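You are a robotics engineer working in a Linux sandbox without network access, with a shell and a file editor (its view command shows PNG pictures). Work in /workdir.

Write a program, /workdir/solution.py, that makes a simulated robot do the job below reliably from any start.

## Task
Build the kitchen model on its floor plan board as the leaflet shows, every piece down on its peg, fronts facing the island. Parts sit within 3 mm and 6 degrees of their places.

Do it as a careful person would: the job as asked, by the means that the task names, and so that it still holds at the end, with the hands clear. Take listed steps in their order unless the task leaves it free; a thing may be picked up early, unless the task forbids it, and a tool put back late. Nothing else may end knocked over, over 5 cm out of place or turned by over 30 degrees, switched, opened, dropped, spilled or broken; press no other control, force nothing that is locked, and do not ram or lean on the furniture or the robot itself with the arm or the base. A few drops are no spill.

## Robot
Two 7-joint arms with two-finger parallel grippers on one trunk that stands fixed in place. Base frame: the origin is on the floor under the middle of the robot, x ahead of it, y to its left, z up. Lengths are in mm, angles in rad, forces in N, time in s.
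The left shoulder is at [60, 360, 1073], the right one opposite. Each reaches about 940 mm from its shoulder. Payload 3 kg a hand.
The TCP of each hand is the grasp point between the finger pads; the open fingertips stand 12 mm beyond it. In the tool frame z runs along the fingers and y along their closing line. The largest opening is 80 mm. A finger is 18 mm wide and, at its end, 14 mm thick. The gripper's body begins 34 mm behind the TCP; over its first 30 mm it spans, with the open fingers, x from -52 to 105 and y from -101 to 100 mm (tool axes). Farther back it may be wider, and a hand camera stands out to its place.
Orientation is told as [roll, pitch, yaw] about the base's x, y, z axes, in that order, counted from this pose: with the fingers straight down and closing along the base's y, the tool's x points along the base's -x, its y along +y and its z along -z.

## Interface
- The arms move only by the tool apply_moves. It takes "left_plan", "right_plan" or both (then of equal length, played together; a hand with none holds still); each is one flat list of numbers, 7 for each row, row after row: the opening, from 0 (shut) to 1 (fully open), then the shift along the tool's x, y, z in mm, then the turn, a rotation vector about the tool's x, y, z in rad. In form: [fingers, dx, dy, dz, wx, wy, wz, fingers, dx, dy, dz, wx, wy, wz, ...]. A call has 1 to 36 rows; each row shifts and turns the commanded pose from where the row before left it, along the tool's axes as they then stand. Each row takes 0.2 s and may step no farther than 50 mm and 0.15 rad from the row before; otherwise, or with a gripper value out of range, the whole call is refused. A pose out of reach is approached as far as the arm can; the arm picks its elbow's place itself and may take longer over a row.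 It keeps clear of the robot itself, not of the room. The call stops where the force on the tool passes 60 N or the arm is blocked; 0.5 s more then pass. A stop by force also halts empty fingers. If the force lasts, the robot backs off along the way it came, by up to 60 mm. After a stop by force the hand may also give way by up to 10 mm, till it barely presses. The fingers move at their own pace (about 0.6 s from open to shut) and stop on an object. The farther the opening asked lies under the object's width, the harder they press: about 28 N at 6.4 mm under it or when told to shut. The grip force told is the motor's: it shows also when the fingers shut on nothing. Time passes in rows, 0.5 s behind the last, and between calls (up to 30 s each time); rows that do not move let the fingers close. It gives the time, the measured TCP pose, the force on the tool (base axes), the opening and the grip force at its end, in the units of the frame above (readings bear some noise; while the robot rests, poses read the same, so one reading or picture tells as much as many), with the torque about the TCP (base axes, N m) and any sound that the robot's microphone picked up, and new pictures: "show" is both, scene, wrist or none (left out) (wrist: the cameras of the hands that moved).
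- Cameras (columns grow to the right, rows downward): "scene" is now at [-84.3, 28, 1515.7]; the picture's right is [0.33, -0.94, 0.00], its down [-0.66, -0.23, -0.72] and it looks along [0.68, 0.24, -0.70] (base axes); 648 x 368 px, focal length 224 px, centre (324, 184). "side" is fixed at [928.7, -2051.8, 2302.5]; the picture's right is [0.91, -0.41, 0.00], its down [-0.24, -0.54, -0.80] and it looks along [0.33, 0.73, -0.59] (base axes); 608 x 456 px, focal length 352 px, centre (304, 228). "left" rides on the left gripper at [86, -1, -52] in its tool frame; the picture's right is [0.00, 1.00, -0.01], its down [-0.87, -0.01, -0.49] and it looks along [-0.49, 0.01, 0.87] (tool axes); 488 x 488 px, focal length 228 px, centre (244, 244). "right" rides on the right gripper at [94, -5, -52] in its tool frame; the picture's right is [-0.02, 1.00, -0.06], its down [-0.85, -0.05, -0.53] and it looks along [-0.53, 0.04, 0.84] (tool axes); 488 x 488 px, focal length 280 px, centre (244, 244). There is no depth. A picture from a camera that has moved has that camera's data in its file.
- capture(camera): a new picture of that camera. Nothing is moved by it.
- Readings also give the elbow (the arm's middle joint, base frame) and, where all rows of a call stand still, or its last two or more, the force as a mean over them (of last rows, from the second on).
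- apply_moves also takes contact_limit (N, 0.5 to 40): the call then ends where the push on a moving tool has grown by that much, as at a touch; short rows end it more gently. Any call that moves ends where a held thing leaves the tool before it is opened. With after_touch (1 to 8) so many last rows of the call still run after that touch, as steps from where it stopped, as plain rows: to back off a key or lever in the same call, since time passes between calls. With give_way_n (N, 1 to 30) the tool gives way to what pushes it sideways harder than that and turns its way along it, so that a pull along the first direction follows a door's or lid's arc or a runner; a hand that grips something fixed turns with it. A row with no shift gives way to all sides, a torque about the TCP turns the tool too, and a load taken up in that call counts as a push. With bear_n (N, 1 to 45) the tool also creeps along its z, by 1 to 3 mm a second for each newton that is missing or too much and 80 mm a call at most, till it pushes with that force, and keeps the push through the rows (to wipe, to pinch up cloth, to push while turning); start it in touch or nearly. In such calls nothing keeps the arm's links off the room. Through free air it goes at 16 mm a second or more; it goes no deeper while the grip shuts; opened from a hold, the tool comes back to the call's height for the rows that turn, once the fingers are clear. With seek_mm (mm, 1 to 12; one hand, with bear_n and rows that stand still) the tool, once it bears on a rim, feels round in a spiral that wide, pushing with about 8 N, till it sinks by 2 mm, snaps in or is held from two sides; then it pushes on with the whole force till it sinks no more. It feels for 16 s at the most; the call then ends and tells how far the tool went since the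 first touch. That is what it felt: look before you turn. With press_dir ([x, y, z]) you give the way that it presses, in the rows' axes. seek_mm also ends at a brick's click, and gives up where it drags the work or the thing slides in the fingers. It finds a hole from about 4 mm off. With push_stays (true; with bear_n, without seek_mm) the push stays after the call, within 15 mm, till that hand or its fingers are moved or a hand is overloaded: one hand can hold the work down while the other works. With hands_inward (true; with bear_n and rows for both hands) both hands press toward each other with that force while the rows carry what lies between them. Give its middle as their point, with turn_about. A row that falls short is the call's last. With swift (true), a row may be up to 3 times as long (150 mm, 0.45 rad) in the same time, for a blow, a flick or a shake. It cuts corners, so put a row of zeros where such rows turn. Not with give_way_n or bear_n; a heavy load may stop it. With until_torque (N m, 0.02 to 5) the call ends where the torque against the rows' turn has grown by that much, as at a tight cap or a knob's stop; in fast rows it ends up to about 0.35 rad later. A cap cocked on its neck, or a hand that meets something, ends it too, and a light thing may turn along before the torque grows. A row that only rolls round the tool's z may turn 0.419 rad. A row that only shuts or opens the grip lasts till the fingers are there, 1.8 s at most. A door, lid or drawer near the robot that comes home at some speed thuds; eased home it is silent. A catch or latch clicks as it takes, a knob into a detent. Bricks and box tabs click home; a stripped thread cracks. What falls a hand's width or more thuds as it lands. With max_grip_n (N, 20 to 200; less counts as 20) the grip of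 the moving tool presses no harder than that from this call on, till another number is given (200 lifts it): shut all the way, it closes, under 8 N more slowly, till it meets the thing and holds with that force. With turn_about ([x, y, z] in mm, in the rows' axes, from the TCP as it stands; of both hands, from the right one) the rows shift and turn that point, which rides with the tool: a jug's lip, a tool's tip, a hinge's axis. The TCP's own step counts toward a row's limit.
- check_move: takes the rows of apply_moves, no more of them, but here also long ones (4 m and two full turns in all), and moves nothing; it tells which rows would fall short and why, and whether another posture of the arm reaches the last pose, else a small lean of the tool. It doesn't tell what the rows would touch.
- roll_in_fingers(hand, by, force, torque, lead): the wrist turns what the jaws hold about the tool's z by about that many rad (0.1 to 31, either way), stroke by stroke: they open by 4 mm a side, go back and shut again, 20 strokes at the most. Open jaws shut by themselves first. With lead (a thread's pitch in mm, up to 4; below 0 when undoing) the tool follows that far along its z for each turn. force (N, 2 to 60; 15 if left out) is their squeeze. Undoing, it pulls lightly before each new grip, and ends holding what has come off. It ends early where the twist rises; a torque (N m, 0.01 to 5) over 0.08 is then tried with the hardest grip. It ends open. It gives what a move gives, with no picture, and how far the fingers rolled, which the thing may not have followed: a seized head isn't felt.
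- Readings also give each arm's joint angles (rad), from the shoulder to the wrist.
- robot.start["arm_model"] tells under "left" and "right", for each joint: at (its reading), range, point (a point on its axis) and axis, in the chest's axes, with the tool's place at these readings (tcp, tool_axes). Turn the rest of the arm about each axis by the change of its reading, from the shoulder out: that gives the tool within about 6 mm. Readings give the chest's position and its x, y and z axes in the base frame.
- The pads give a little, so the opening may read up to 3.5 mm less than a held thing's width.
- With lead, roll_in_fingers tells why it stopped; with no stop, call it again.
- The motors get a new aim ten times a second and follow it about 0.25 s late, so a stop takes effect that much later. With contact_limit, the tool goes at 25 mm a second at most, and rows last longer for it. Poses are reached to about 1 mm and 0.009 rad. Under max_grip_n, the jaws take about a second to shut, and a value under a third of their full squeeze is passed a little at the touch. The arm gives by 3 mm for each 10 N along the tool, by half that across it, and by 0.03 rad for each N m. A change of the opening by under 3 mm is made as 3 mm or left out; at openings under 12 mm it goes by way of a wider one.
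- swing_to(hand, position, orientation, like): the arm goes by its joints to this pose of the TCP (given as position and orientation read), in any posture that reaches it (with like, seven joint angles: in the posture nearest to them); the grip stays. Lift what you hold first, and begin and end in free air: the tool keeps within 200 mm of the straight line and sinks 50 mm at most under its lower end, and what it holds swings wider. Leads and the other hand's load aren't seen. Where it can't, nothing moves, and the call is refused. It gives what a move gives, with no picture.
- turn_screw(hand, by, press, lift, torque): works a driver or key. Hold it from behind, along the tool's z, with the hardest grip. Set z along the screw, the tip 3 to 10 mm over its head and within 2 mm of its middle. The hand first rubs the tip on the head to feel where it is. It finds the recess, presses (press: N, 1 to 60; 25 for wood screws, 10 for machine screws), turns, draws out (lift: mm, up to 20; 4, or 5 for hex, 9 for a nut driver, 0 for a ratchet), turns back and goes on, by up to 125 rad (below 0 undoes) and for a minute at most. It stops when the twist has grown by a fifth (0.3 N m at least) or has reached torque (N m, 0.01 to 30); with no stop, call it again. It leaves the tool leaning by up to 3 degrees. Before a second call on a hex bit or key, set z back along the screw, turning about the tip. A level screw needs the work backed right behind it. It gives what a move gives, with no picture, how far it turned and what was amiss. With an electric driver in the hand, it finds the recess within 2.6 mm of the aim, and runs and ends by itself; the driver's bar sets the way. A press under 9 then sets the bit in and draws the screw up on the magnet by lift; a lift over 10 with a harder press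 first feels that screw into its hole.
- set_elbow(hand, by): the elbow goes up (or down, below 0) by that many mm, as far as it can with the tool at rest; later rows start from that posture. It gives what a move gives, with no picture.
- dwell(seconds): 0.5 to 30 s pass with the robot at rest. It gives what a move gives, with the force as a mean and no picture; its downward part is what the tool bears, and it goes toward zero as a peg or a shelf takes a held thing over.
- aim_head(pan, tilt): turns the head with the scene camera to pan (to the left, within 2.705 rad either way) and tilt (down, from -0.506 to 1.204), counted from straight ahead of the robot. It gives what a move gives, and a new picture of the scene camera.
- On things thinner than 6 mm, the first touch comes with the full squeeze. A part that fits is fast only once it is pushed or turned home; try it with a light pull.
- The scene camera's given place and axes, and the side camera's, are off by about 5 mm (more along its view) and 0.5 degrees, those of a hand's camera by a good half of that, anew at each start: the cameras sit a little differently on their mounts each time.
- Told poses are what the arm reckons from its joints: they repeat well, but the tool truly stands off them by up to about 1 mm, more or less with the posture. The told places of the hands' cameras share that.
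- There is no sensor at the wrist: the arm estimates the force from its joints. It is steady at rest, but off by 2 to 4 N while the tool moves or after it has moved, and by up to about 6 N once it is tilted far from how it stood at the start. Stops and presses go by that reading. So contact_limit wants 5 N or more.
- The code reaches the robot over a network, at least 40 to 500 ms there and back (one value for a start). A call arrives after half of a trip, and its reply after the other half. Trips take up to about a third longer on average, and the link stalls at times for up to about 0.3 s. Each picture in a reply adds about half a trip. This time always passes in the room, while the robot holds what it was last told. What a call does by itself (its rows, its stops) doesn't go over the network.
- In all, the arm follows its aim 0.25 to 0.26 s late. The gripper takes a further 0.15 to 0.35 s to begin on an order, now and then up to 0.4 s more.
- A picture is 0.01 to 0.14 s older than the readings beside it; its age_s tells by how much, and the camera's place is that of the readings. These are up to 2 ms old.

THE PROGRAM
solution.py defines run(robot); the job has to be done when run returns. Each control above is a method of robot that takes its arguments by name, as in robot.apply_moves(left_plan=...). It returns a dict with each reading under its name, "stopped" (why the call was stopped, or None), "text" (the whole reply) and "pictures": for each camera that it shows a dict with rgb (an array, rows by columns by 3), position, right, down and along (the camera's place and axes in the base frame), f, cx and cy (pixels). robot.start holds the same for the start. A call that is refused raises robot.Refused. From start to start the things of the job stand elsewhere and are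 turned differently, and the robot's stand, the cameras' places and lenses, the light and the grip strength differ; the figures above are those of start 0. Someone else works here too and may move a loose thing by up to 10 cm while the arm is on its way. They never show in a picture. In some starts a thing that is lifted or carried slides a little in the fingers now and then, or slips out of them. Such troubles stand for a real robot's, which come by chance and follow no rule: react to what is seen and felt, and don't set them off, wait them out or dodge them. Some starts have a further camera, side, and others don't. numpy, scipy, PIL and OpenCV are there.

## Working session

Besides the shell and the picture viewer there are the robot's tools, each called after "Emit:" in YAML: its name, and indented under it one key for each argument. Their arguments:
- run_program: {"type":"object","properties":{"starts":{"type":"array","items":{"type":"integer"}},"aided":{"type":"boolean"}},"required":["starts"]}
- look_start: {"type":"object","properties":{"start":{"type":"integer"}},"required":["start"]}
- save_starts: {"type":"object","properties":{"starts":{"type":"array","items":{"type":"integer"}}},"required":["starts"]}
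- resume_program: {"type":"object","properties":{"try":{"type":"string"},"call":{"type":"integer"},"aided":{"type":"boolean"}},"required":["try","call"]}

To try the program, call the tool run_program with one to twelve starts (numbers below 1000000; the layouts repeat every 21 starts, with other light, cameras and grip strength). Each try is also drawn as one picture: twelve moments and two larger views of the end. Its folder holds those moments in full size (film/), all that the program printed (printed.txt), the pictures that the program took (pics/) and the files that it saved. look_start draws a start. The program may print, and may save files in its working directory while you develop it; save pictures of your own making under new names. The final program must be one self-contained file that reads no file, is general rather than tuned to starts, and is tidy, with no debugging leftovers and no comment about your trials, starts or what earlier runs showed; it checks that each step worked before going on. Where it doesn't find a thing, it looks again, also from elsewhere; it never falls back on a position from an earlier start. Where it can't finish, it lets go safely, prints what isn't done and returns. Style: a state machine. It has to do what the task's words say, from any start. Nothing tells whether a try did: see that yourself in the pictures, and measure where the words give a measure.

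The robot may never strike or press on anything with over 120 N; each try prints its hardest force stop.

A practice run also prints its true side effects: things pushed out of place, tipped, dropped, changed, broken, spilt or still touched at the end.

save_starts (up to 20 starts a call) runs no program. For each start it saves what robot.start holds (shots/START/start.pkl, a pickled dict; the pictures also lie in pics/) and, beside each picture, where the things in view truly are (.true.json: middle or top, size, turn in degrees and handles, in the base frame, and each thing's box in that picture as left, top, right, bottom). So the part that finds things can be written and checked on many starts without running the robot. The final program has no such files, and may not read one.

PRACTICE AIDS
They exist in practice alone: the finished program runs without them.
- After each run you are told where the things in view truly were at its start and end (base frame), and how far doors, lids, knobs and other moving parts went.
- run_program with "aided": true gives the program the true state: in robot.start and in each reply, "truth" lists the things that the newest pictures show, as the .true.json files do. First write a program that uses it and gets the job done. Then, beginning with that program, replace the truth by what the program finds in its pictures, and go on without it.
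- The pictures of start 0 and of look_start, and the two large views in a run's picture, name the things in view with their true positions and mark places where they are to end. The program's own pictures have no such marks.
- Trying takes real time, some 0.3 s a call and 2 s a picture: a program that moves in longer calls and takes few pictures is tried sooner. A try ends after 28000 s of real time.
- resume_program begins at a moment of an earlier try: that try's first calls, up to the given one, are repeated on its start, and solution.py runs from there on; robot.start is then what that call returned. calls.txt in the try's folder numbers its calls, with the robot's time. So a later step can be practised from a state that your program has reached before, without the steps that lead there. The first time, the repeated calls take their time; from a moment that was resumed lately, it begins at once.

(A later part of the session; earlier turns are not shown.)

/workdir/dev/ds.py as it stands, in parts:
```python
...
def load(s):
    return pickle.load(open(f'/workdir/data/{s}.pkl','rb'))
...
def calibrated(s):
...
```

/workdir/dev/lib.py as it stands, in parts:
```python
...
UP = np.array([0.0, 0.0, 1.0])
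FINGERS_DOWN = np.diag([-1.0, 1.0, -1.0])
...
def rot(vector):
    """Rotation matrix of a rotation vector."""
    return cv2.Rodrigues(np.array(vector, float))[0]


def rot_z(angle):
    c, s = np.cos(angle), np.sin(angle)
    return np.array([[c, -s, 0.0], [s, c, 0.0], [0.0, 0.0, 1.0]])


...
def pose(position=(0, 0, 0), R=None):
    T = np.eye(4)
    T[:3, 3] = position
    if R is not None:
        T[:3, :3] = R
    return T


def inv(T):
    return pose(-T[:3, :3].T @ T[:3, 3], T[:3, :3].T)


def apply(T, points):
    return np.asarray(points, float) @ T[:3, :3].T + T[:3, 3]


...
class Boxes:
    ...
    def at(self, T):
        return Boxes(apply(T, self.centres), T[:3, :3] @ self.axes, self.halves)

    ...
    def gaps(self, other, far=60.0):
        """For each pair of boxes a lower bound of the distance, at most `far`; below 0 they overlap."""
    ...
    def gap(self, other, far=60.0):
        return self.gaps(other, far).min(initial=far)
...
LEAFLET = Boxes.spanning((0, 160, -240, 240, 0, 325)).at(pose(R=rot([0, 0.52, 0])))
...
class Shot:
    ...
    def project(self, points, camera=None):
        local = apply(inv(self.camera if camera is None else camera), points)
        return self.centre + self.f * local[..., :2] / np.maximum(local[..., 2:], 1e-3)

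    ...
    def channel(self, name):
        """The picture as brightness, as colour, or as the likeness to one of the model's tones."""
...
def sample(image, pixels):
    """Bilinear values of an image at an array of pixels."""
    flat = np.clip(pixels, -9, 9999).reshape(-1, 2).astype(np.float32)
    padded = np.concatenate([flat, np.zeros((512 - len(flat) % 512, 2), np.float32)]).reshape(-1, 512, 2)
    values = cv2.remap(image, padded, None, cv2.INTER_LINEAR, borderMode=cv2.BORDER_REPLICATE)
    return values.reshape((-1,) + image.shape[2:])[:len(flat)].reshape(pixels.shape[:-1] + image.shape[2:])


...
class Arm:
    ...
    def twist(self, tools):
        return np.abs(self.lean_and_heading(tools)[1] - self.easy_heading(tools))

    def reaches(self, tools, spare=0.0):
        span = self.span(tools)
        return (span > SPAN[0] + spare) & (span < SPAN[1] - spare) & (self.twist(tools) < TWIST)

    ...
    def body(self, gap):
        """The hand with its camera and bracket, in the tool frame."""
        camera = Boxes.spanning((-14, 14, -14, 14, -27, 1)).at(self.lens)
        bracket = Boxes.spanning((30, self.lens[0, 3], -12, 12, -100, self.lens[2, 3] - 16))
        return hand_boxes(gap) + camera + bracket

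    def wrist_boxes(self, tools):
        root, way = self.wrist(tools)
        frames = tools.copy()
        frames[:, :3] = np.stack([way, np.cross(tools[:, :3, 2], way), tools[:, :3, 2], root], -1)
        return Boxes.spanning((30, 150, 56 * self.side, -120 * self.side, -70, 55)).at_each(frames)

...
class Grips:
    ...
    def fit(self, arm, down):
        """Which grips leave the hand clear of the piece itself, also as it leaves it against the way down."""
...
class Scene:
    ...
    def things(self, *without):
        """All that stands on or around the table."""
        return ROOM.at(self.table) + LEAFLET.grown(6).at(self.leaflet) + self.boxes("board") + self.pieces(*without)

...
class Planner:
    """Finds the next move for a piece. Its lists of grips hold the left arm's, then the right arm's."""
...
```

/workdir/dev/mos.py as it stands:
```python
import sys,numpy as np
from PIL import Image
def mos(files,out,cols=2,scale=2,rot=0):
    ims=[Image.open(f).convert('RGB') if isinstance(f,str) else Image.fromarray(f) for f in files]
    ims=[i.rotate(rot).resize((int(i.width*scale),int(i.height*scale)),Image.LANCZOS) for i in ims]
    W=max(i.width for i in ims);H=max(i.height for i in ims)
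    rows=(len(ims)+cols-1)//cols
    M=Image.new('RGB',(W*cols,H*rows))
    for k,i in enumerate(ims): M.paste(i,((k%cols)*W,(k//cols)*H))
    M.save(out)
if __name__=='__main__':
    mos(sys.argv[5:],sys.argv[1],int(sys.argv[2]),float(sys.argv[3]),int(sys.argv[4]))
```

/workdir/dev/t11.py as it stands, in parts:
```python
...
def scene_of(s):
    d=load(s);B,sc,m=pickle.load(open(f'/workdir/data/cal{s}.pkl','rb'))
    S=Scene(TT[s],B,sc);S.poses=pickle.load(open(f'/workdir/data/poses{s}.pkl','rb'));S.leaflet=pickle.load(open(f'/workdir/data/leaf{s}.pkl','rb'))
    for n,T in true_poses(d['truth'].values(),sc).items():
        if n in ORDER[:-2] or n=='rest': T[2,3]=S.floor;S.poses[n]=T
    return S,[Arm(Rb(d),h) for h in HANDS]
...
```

View /tmp/o.png

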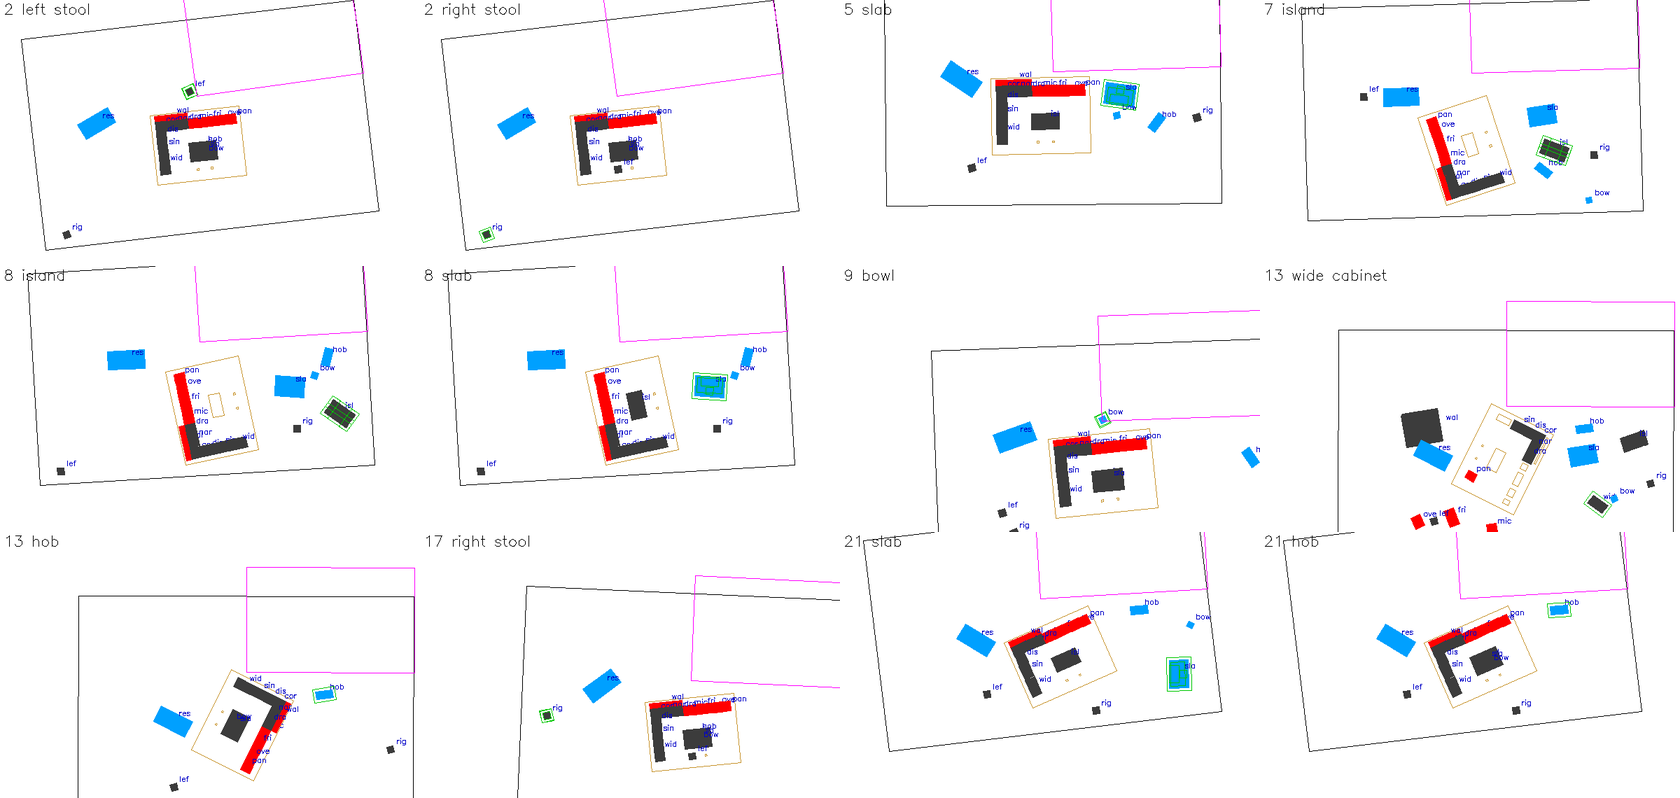

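```bash
cd /workdir/dev && python3 - <<'E'
from t11 import *
S,arms=scene_of(17);P=Planner(S,arms)
for n in ('island','slab','hob','left stool','bowl','corner'):
    G=P.grips[n];ok=G.fit(arms[0],-UP)
    out={}
    for T,w,c,o in zip(G.poses,G.widths,G.costs,ok):
        if T[2,2]<-.45 and abs(T[2,1])<.1 and T[0,1]+T[1,1]>0 and T[0,2]+T[1,2]>-.01: out.setdefault(round(w),[]).append(f"{np.degrees(np.arccos(-T[2,2])):.0f}:{c:.1f}{'' if o else 'X'}")
    print(n,len(G.poses),{k:' '.join(v) for k,v in out.items()})
n='right stool';G=P.grips[n];a=arms[0];print(apply(inv(S.table),S.poses[n][:3,3]))
for lean in (0,.26,.52,.78):
    t=pose(S.poses[n][:3,3]+40*UP,S.table[:3,:3]@rot([lean,0,0])@rot_z(np.pi/2)@FINGERS_DOWN)
    print(a.body(27).at(t).gaps(S.things(n)).min(1),a.wrist_boxes(t[None]).gap(S.things(n)),a.reaches(t),a.twist(t))
E
cat > t10b.py <<'E'
from ds import *
from mos import mos
ims=[]
for s in (2,13,9,12):
    d=calibrated(s);L=pickle.load(open(f'/workdir/data/leaf{s}.pkl','rb'))
    y,z=np.meshgrid(np.arange(300,-300,-1.),np.arange(380,-30,-1.));g=apply(L,np.stack([0*y,y,z],-1)@LEAFLET.axes[0].T);V=[]
    for sh in d['shots']:
        x=sample(sh.channel('colour'),sh.project(g));x[sample(sh.free,sh.project(g))<1]=np.nan;V.append(x)
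    im=np.uint8(np.nan_to_num(np.nanmean(V,0))).copy();ims.append(im)
mos(ims,'/tmp/o.png',2,1)
E
python3 t10b.py 2>/dev/null
```

```text
island 1468 {42: '0:0.0 0:0.0 0:0.1 0:0.2 0:0.2 0:0.3 0:0.2 0:0.2 0:0.3 0:0.0 0:0.0 0:0.1 0:0.0 0:0.0 0:0.1 15:0.0 15:0.0X 15:0.1 15:0.1 15:0.2 15:0.2 15:0.1 15:0.0X 15:0.2 15:0.0 15:0.0 15:0.1 15:0.0 15:0.0X 15:0.1 30:0.0X 30:0.0X 30:0.1 30:0.1 30:0.3 30:0.2 30:0.1X 30:0.0X 30:0.2 30:0.0 30:0.0 30:0.1 30:0.0X 30:0.0X 30:0.1 45:0.0X 45:0.0X 45:0.1 45:0.1 45:0.5 45:0.2 45:0.0X 45:0.0X 45:0.5 45:0.0 45:0.0 45:0.1 45:0.0X 45:0.0X 45:0.1X 60:0.0X 60:0.1X 60:0.1X 60:0.1 60:0.2 60:0.2 60:0.0X 60:0.0X 60:0.3X 60:0.0 60:0.1 60:0.1 60:0.0X 60:0.1X 60:0.1X', 10: '0:1.5 60:1.4X'}
slab 328 {33: '0:0.5 60:1.2X', 11: '0:1.2X 60:1.2X', 54: '0:0.0 15:0.4 30:0.8 60:0.3'}
hob 288 {47: '0:0.1 15:0.6 60:0.0', 23: '0:0.3 0:0.5 0:0.5 15:0.7 15:0.8 15:0.7 60:0.0 60:0.2 60:0.2'}
left stool 72 {19: '0:0.4', 18: '0:2.6'}
bowl 72 {17: '0:0.4 15:0.4 30:0.7'}
corner 1296 {30: '0:0.0 0:0.0 0:0.1 0:0.2 0:0.2 0:0.2 0:0.2 0:0.2 0:0.3 15:0.0 15:0.0 15:0.1 15:0.1 15:0.2 15:0.2 15:0.1 15:0.0X 15:0.2 30:0.0 30:0.0 30:0.1 30:0.1 30:0.3 30:0.2 30:0.1 30:0.0X 30:0.2 45:0.0 45:0.1 45:0.1 45:0.1 45:0.5 45:0.2 45:0.0 45:0.0 45:0.5 60:0.0 60:0.1 60:0.1 60:0.1 60:0.2 60:0.2 60:0.0 60:0.0 60:0.3', 28: '0:0.0 0:0.0 0:0.1 0:0.2 0:0.2 0:0.2 0:0.2 0:0.2 0:0.3 15:0.0 15:0.0X 15:0.1 15:0.1 15:0.2 15:0.2 15:0.1 15:0.0X 15:0.2 30:0.0 30:0.0 30:0.1 30:0.1 30:0.3 30:0.2 30:0.1 30:0.0X 30:0.2 45:0.0 45:0.1 45:0.1 45:0.1 45:0.5 45:0.2 45:0.0 45:0.0 45:0.5 60:0.0 60:0.1 60:0.1 60:0.1 60:0.2 60:0.2 60:0.0 60:0.0 60:0.3'}
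[-63.59 405.43   0.  ]
[16.57 41.84 16.6  39.84 33.38 42.57 19.57 28.57  0.57 45.28 60.  ] 23.374571870425825 True 2.162895453540931
[16.82 40.08 13.33 37.97 26.97 54.48 32.92 57.04 31.78 16.61 43.84] 52.77992668603977 True 2.2645989882710964
[ 15.42  39.05  10.66  32.8   21.8   40.87  48.93  60.    60.   -12.94  14.09] 17.161988831428943 True 2.36124896184805
[ 13.65  38.81   8.1   24.7   12.98  21.36  52.25  43.07  60.   -27.28 -16.65] -9.210662511037512 True 2.444428723630933
```

View /tmp/o.png

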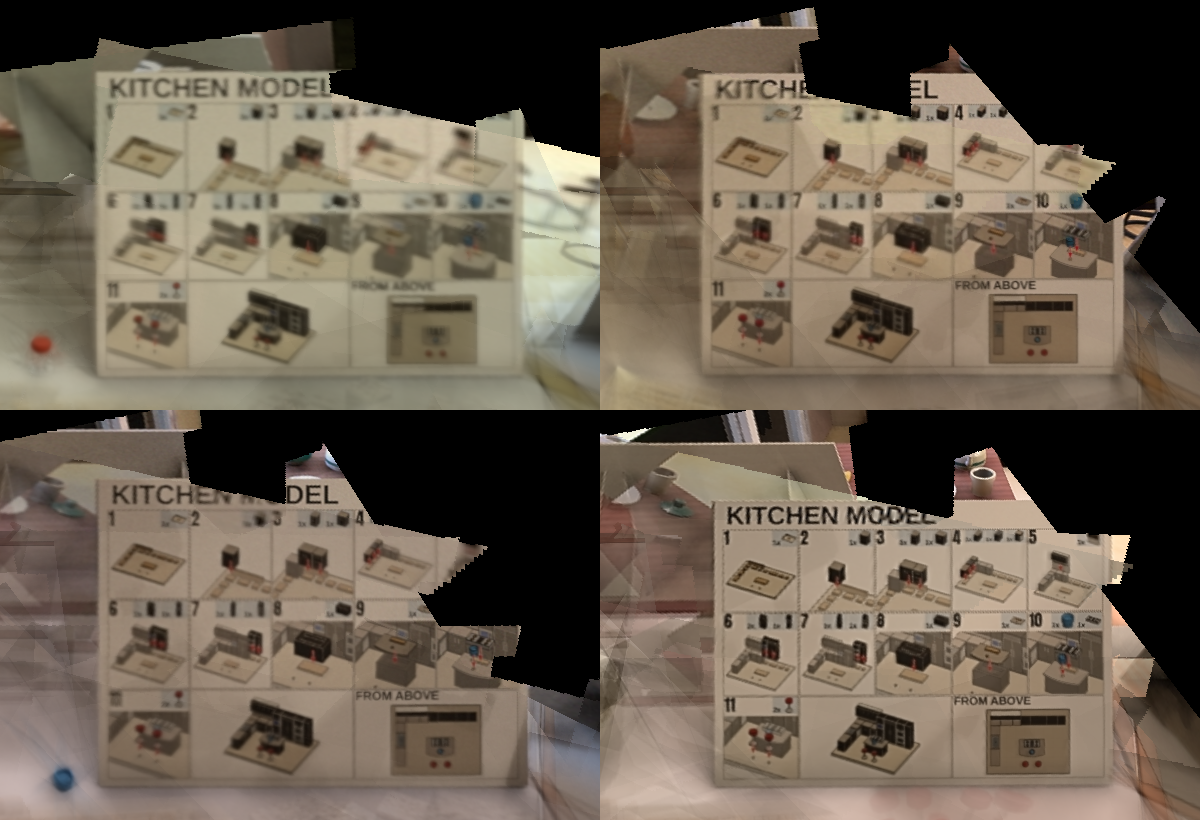

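```bash
cd /workdir && wc -l dev/src/*.py && ls dev
```

```text
  191 dev/src/00_head.py
    7 dev/src/01_dev.py
  142 dev/src/10_shapes.py
  122 dev/src/15_model.py
  266 dev/src/20_edges.py
  112 dev/src/30_find.py
  135 dev/src/35_hunt.py
  304 dev/src/40_arm.py
  130 dev/src/50_grips.py
   52 dev/src/60_scene.py
  193 dev/src/65_plan.py
   63 dev/src/70_job.py
 1717 total
base.py
build.sh
collect.py
crops.py
ds.py
ed.py
exp1.py
exp2.py
expbase.py
faces.py
fitboard.py
ik1.py
lay.py
ld.py
leaf.py
lib.py
mos.py
old_hunt.py
ortho0.py
par.sh
src
t1.py
t10.py
t10b.py
t11.py
t12.py
t2.py
t3.py
t4.py
t5.py
t6.py
t7.py
t8.py
t9.py
tr.py
viz.py
```

```bash
cd /workdir/dev && cat src/00_head.py src/01_dev.py src/10_shapes.py
```

```text
"""Builds the kitchen model on its floor plan board, in the order of the leaflet."""
import copy
import itertools

import cv2
import numpy as np
from scipy import ndimage
from scipy.optimize import linear_sum_assignment
from scipy.spatial.transform import Rotation

HANDS = ("left", "right")
UP = np.array([0.0, 0.0, 1.0])
FINGERS_DOWN = np.diag([-1.0, 1.0, -1.0])


# ---------------------------------------------------------------- poses and boxes

def unit(v):
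    v = np.asarray(v, float)
    return v / np.maximum(np.linalg.norm(v, axis=-1, keepdims=True), 1e-9)


def rot(vector):
    """Rotation matrix of a rotation vector."""
    return cv2.Rodrigues(np.array(vector, float))[0]


def rot_z(angle):
    c, s = np.cos(angle), np.sin(angle)
    return np.array([[c, -s, 0.0], [s, c, 0.0], [0.0, 0.0, 1.0]])


def rotvec(R):
    return Rotation.from_matrix(R).as_rotvec()


def pose(position=(0, 0, 0), R=None):
    T = np.eye(4)
    T[:3, 3] = position
    if R is not None:
        T[:3, :3] = R
    return T


def inv(T):
    return pose(-T[:3, :3].T @ T[:3, 3], T[:3, :3].T)


def apply(T, points):
    return np.asarray(points, float) @ T[:3, :3].T + T[:3, 3]


def shifted(T, by):
    return pose(by) @ T


def nudged(T, step, pivot=None):
    """T shifted by step[:3] and turned by step[3:] about the pivot, all in outer axes."""
    R = rot(step[3:])
    pivot = T[:3, 3] if pivot is None else pivot
    return pose(R @ (T[:3, 3] - pivot) + pivot + step[:3], R @ T[:3, :3])


def yaw_of(T):
    return np.arctan2(T[1, 0], T[0, 0])


def wrap(angle):
    return (angle + np.pi) % (2 * np.pi) - np.pi


def apart(A, B):
    """Distance and angle between two poses."""
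    cosine = (np.sum(A[:3, :3] * B[:3, :3]) - 1) / 2
    return np.linalg.norm(A[:3, 3] - B[:3, 3]), np.arccos(np.clip(cosine, -1, 1))


def between(A, B, share):
    R = A[:3, :3] @ rot(share * rotvec(A[:3, :3].T @ B[:3, :3]))
    return pose(A[:3, 3] + share * (B[:3, 3] - A[:3, 3]), R)


def nearest_on(path, T):
    """The pose of a path that lies nearest to T."""
    options = []
    for A, B in zip(path, path[1:]):
        step = B[:3, 3] - A[:3, 3]
        options.append(between(A, B, np.clip((T[:3, 3] - A[:3, 3]) @ step / (step @ step + 1e-9), 0, 1)))
    return min(options, key=lambda option: apart(option, T)[0])


def ramp(value, none, full):
    return np.clip((value - none) / (full - none), 0, 1)


CORNER_SIGNS = np.array(list(itertools.product((-1.0, 1.0), repeat=3)))


class Boxes:
    """A set of oriented boxes: centres, axes (as columns) and half sizes."""

    def __init__(self, centres=(), axes=(), halves=()):
        self.centres = np.reshape(centres, (-1, 3))
        self.axes = np.reshape(axes, (-1, 3, 3))
        self.halves = np.reshape(halves, (-1, 3))

    @staticmethod
    def spanning(*spans):
        """Boxes from (x0, x1, y0, y1, z0, z1) spans."""
        spans = np.reshape(np.array(spans, float), (-1, 3, 2))
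        return Boxes(spans.mean(2), [np.eye(3)] * len(spans), np.abs(spans[..., 1] - spans[..., 0]) / 2)

    @staticmethod
    def union(sets):
        sets = [Boxes()] + list(sets)
        return Boxes(*(np.concatenate([getattr(b, k) for b in sets]) for k in ("centres", "axes", "halves")))

    def __len__(self):
        return len(self.centres)

    def __add__(self, other):
        return Boxes.union([self, other])

    def __getitem__(self, which):
        return Boxes(self.centres[which], self.axes[which], self.halves[which])

    def at(self, T):
        return Boxes(apply(T, self.centres), T[:3, :3] @ self.axes, self.halves)

    def scaled(self, factor):
        return Boxes(self.centres * factor, self.axes, self.halves * factor)

    def at_each(self, poses):
        """Copies of the boxes at each of the poses, pose after pose."""
        R = poses[:, None, :3, :3]
        return Boxes((R @ self.centres[..., None])[..., 0] + poses[:, None, :3, 3], R @ self.axes,
                     np.tile(self.halves, (len(poses), 1)))

    def grown(self, by):
        return Boxes(self.centres, self.axes, self.halves + by)

    def corners(self):
        return self.centres[:, None] + (CORNER_SIGNS * self.halves[:, None]) @ self.axes.transpose(0, 2, 1)

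    def extents(self):
        return (np.abs(self.axes) @ self.halves[..., None])[..., 0]

    def top(self):
        return np.max(self.centres[:, 2] + self.extents()[:, 2])

    def bottom(self):
        return np.min(self.centres[:, 2] - self.extents()[:, 2])

    def hide(self, eye, points):
        """Which points lie behind one of the boxes, seen from the eye."""
        if not len(self) or not len(points):
            return np.zeros(len(points), bool)
        rays = points - eye
        towards = self.centres - eye
        along = np.clip(towards @ rays.T / np.sum(rays * rays, 1), 0, 1)
        miss = np.sum(towards ** 2, 1)[:, None] - 2 * along * (towards @ rays.T) + along ** 2 * np.sum(rays * rays, 1)
        box, ray = np.nonzero(miss < np.sum(self.halves ** 2, 1)[:, None])
        start = -np.einsum("ni,nij->nj", towards[box], self.axes[box])
        slope = 1 / (np.einsum("ni,nij->nj", rays[ray], self.axes[box]) + 1e-9)
        a, b = (-self.halves[box] - start) * slope, (self.halves[box] - start) * slope
        enter, leave = np.minimum(a, b).max(1), np.maximum(a, b).min(1)
        hidden = np.zeros(len(points), bool)
        hidden[ray[(enter < leave) & (enter < 1) & (leave > 0)]] = True
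        return hidden

    def distances(self, points):
        """How far each point is from the nearest box."""
        local = np.einsum("pbi,bij->pbj", points[:, None] - self.centres, self.axes)
        return np.linalg.norm(np.maximum(np.abs(local) - self.halves, 0), axis=2).min(1, initial=1e3)

    def gaps(self, other, far=60.0):
        """For each pair of boxes a lower bound of the distance, at most `far`; below 0 they overlap."""
        offset = other.centres[None] - self.centres[:, None]
        gaps = (np.abs(offset) - self.extents()[:, None] - other.extents()[None]).max(2, initial=-1e9)
        i, j = np.nonzero(gaps < far)
        if len(i):
            A, B = self.axes[i].transpose(0, 2, 1), other.axes[j].transpose(0, 2, 1)
            crossed = np.cross(A[:, :, None], B[:, None]).reshape(-1, 9, 3) + 1e-4 * A[:, :1]
            lines = np.concatenate([A, B, unit(crossed), unit(offset[i, j] + 1e-4)[:, None]], 1)
            reach = (np.abs(lines @ self.axes[i]) @ self.halves[i][..., None]
                     + np.abs(lines @ other.axes[j]) @ other.halves[j][..., None])
            gaps[i, j] = np.maximum(gaps[i, j], (np.abs(lines @ offset[i, j][..., None]) - reach).max((1, 2)))
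        return np.minimum(gaps, far)

    def gap(self, other, far=60.0):
        return self.gaps(other, far).min(initial=far)
import sys, time, pickle  #DEV
np.set_printoptions(precision=2, suppress=True, linewidth=200)  #DEV
LOG = [sys.stdout]  #DEV
def log(*a):  #DEV
    print(*[np.round(x, 3) if isinstance(x, float) or (isinstance(x, tuple) and x and isinstance(x[0], float)) else x for x in a], file=LOG[0], flush=True)  #DEV
def six(T):  #DEV
    return np.concatenate([T[:3, 3], np.degrees(rotvec(T[:3, :3]))])  #DEV


# ---------------------------------------------------------------- shapes

def rectangle(width, depth, x=0.0, y=0.0):
    return np.array([[-1, -1], [1, -1], [1, 1], [-1, 1]]) * [width / 2, depth / 2] + [x, y]


def circle(radius, x=0.0, y=0.0, sides=16):
    angles = np.arange(sides) * 2 * np.pi / sides
    return radius * np.stack([np.cos(angles), np.sin(angles)], 1) + [x, y]


def lifted(polygon, height):
    return np.column_stack([polygon, np.full(len(polygon), float(height))])


def spread_over(corners, step):
    """Points spread over a flat convex face."""
    if len(corners) > 4:
        middle = corners.mean(0)
        return np.concatenate([[middle], 0.7 * corners[::2] + 0.3 * middle, 0.4 * corners[1::2] + 0.6 * middle])
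    a, b, c, d = corners
    across, upward = (max(1, round(np.linalg.norm(side) / step)) for side in (b - a, d - a))
    return np.array([(1 - v) * (a + u * (b - a)) + v * (d + u * (c - d))
                     for u in (np.arange(across) + 0.5) / across for v in (np.arange(upward) + 0.5) / upward])


class Shape:
    """A rigid thing: edges, skin and marks to find it by, and boxes to keep clear of."""

    def __init__(self, spacing=3.0):
        self.spacing = spacing
        self.boxes, self.cores = Boxes(), Boxes()
        self.samples = np.zeros((0, 6, 3))      # point, tangent, two face normals, two ways into those faces
        self.tones = np.zeros(0, "U5")
        self.skin, self.skin_tones = np.zeros((0, 2, 3)), np.zeros(0, "U5")     # point and normal
        self.marks = None                       # points of a printed face, its normal, and which points are light
        self.key = None                         # the box and tone of its most telling part
        self.hull = np.zeros((0, 3))

    @property
    def middle(self):
        return (self.hull.min(0) + self.hull.max(0)) / 2

    @property
    def size(self):
        return np.ptp(self.hull, axis=0)

    def scaled(self, factor):
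        other = copy.copy(self)
        other.boxes, other.cores, other.hull = self.boxes.scaled(factor), self.cores.scaled(factor), self.hull * factor
        other.samples, other.skin = self.samples.copy(), self.skin.copy()
        other.samples[:, 0] *= factor
        other.skin[:, 0] *= factor
        other.marks = self.marks and (self.marks[0] * factor, *self.marks[1:])
        other.key = self.key and (self.key[0].scaled(factor), self.key[1])
        return other

    def resting(self, R, position):
        """The pose with that orientation whose lowest point is at the position's height, its middle above it."""
        offset = R @ self.middle
        offset[2] = (self.hull @ R[2]).min()
        return pose(position - offset, R)

    def edge(self, a, b, faces, tone):
        """Adds an edge between two faces (normal, middle); a face with a zero normal never counts."""
        faces = sorted(faces, key=lambda face: not face[0].any())
        count = max(1, int(round(np.linalg.norm(b - a) / self.spacing)))
        tangent = unit(b - a)
        ways = [unit(middle - a - tangent * (tangent @ (middle - a))) for _, middle in faces]
        rows = [[a + (b - a) * (i + 0.5) / count, tangent, faces[0][0], faces[1][0], *ways] for i in range(count)]
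        self.samples = np.concatenate([self.samples, rows])
        self.tones = np.concatenate([self.tones, [tone] * count])

    def cover(self, points, normal, tone):
        self.skin = np.concatenate([self.skin, [[point, normal] for point in points]])
        self.skin_tones = np.concatenate([self.skin_tones, [tone] * len(points)])

    def prism(self, polygon, z0, z1, tone=None, joined=(0, 0, 0), upper=None):
        """Adds an upright convex prism. Its face towards `joined` lies against a part of another tone."""
        low, high = lifted(polygon, z0), lifted(polygon if upper is None else upper, z1)
        (x0, y0, _), (x1, y1, _) = np.minimum(low, high).min(0), np.maximum(low, high).max(0)
        box = Boxes.spanning((x0, x1, y0, y1, z0, z1))
        self.boxes += box
        self.hull = np.concatenate([self.hull, low, high])
        inner = np.minimum(np.ptp(low, axis=0), np.ptp(high, axis=0)) / 2 * (1 if len(low) == 4 else 0.7)
        self.cores += Boxes(box.centres, box.axes, [inner[0] - 0.3, inner[1] - 0.3, (z1 - z0) / 2 - 0.1])
        if not tone:
            return self
        quads = np.stack([low, np.roll(low, -1, 0), np.roll(high, -1, 0), high], 1)
        faces = []
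        for corners in (*quads, low[::-1], high):
            normal = unit(np.cross(corners[1] - corners[0], corners[-1] - corners[0]))
            shown = normal @ joined < 0.9
            faces.append((normal * shown, corners.mean(0)))
            if shown and tone != "steel":
                self.cover(spread_over(corners, 3 * self.spacing), normal, tone)
        for i, (a, b, c, d) in enumerate(quads):
            self.edge(a, b, (faces[i], faces[-2]), tone)
            self.edge(d, c, (faces[i], faces[-1]), tone)
            self.edge(a, d, (faces[i], faces[(i - 1) % len(quads)]), tone)
        if tone not in ("plain", "steel") and self.key is None:
            self.key = box, tone
        return self

    def printed(self, polygon, height, tone="line"):
        """Adds the rim of a patch, or a thin dark line around it, on a level face."""
        ring = lifted(polygon, height)
        for a, b in zip(ring, np.roll(ring, -1, 0)):
            self.edge(a, b, ((UP, ring.mean(0)), (0 * UP, ring.mean(0))), tone)
        if tone != "line" and len(ring) == 4:
            self.cover(0.5 * ring + 0.5 * ring.mean(0), UP, tone)
        return self

    def fronted(self, patches, top):
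        """Adds a front's pattern. Each patch (x, width, z0, z1) turns dark to light, or light to dark again."""
        half = self.size[0] / 2 - 2
        x, z = (v.ravel() for v in np.meshgrid(np.arange(-half, half + 0.1, 1.0), np.arange(3, top - 2, 1.0)))
        light = sum((np.abs(x - at) <= width / 2) & (z >= z0) & (z <= z1) for at, width, z0, z1 in patches) % 2
        self.marks = np.column_stack([x, np.full(len(x), self.hull[:, 1].min()), z]), np.array([0, -1.0, 0]), light
        near = np.linalg.norm(self.skin[:, None, 0] - self.marks[0][light > 0], axis=2).min(1) < 2
        self.skin, self.skin_tones = self.skin[~near], self.skin_tones[~near]
        return self

    def outline(self, eye):
        """Samples with exactly one of their faces turned to the eye: points, tangents, inward ways, tones."""
        facing = np.einsum("nfi,ni->nf", self.samples[:, 2:4], unit(eye - self.samples[:, 0]))
        first = facing[:, 0] > 0
        bare = ~self.samples[:, 3].any(1)
        pick = (first != (facing[:, 1] > 0)) & ~(bare & (facing[:, 0] < 0.1))
        rows = self.samples[pick]
        return rows[:, 0], rows[:, 1], np.where(first[pick, None], rows[:, 4], rows[:, 5]), self.tones[pick]


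def hand_boxes(gap):
    """The gripper in its tool frame, without the camera: two fingertips, two finger roots, then the body."""
    half = gap / 2
    fingers = [(-9, 9, side * half, side * (half + 14.5), -8, 12) for side in (-1, 1)]
    roots = [(-11, 11, side * (half + 7), side * (half + 27), -34, -8) for side in (-1, 1)]
    return Boxes.spanning(*fingers, *roots, (-22, 22, -104, 103, -65, -34), (-30, 30, -106, 103, -125, -65),
                          (-53, -22, -16, 16, -82, -45), (-44, 44, -44, 44, -310, -105), (-72, 0, -76, 76, -158, -112))
```

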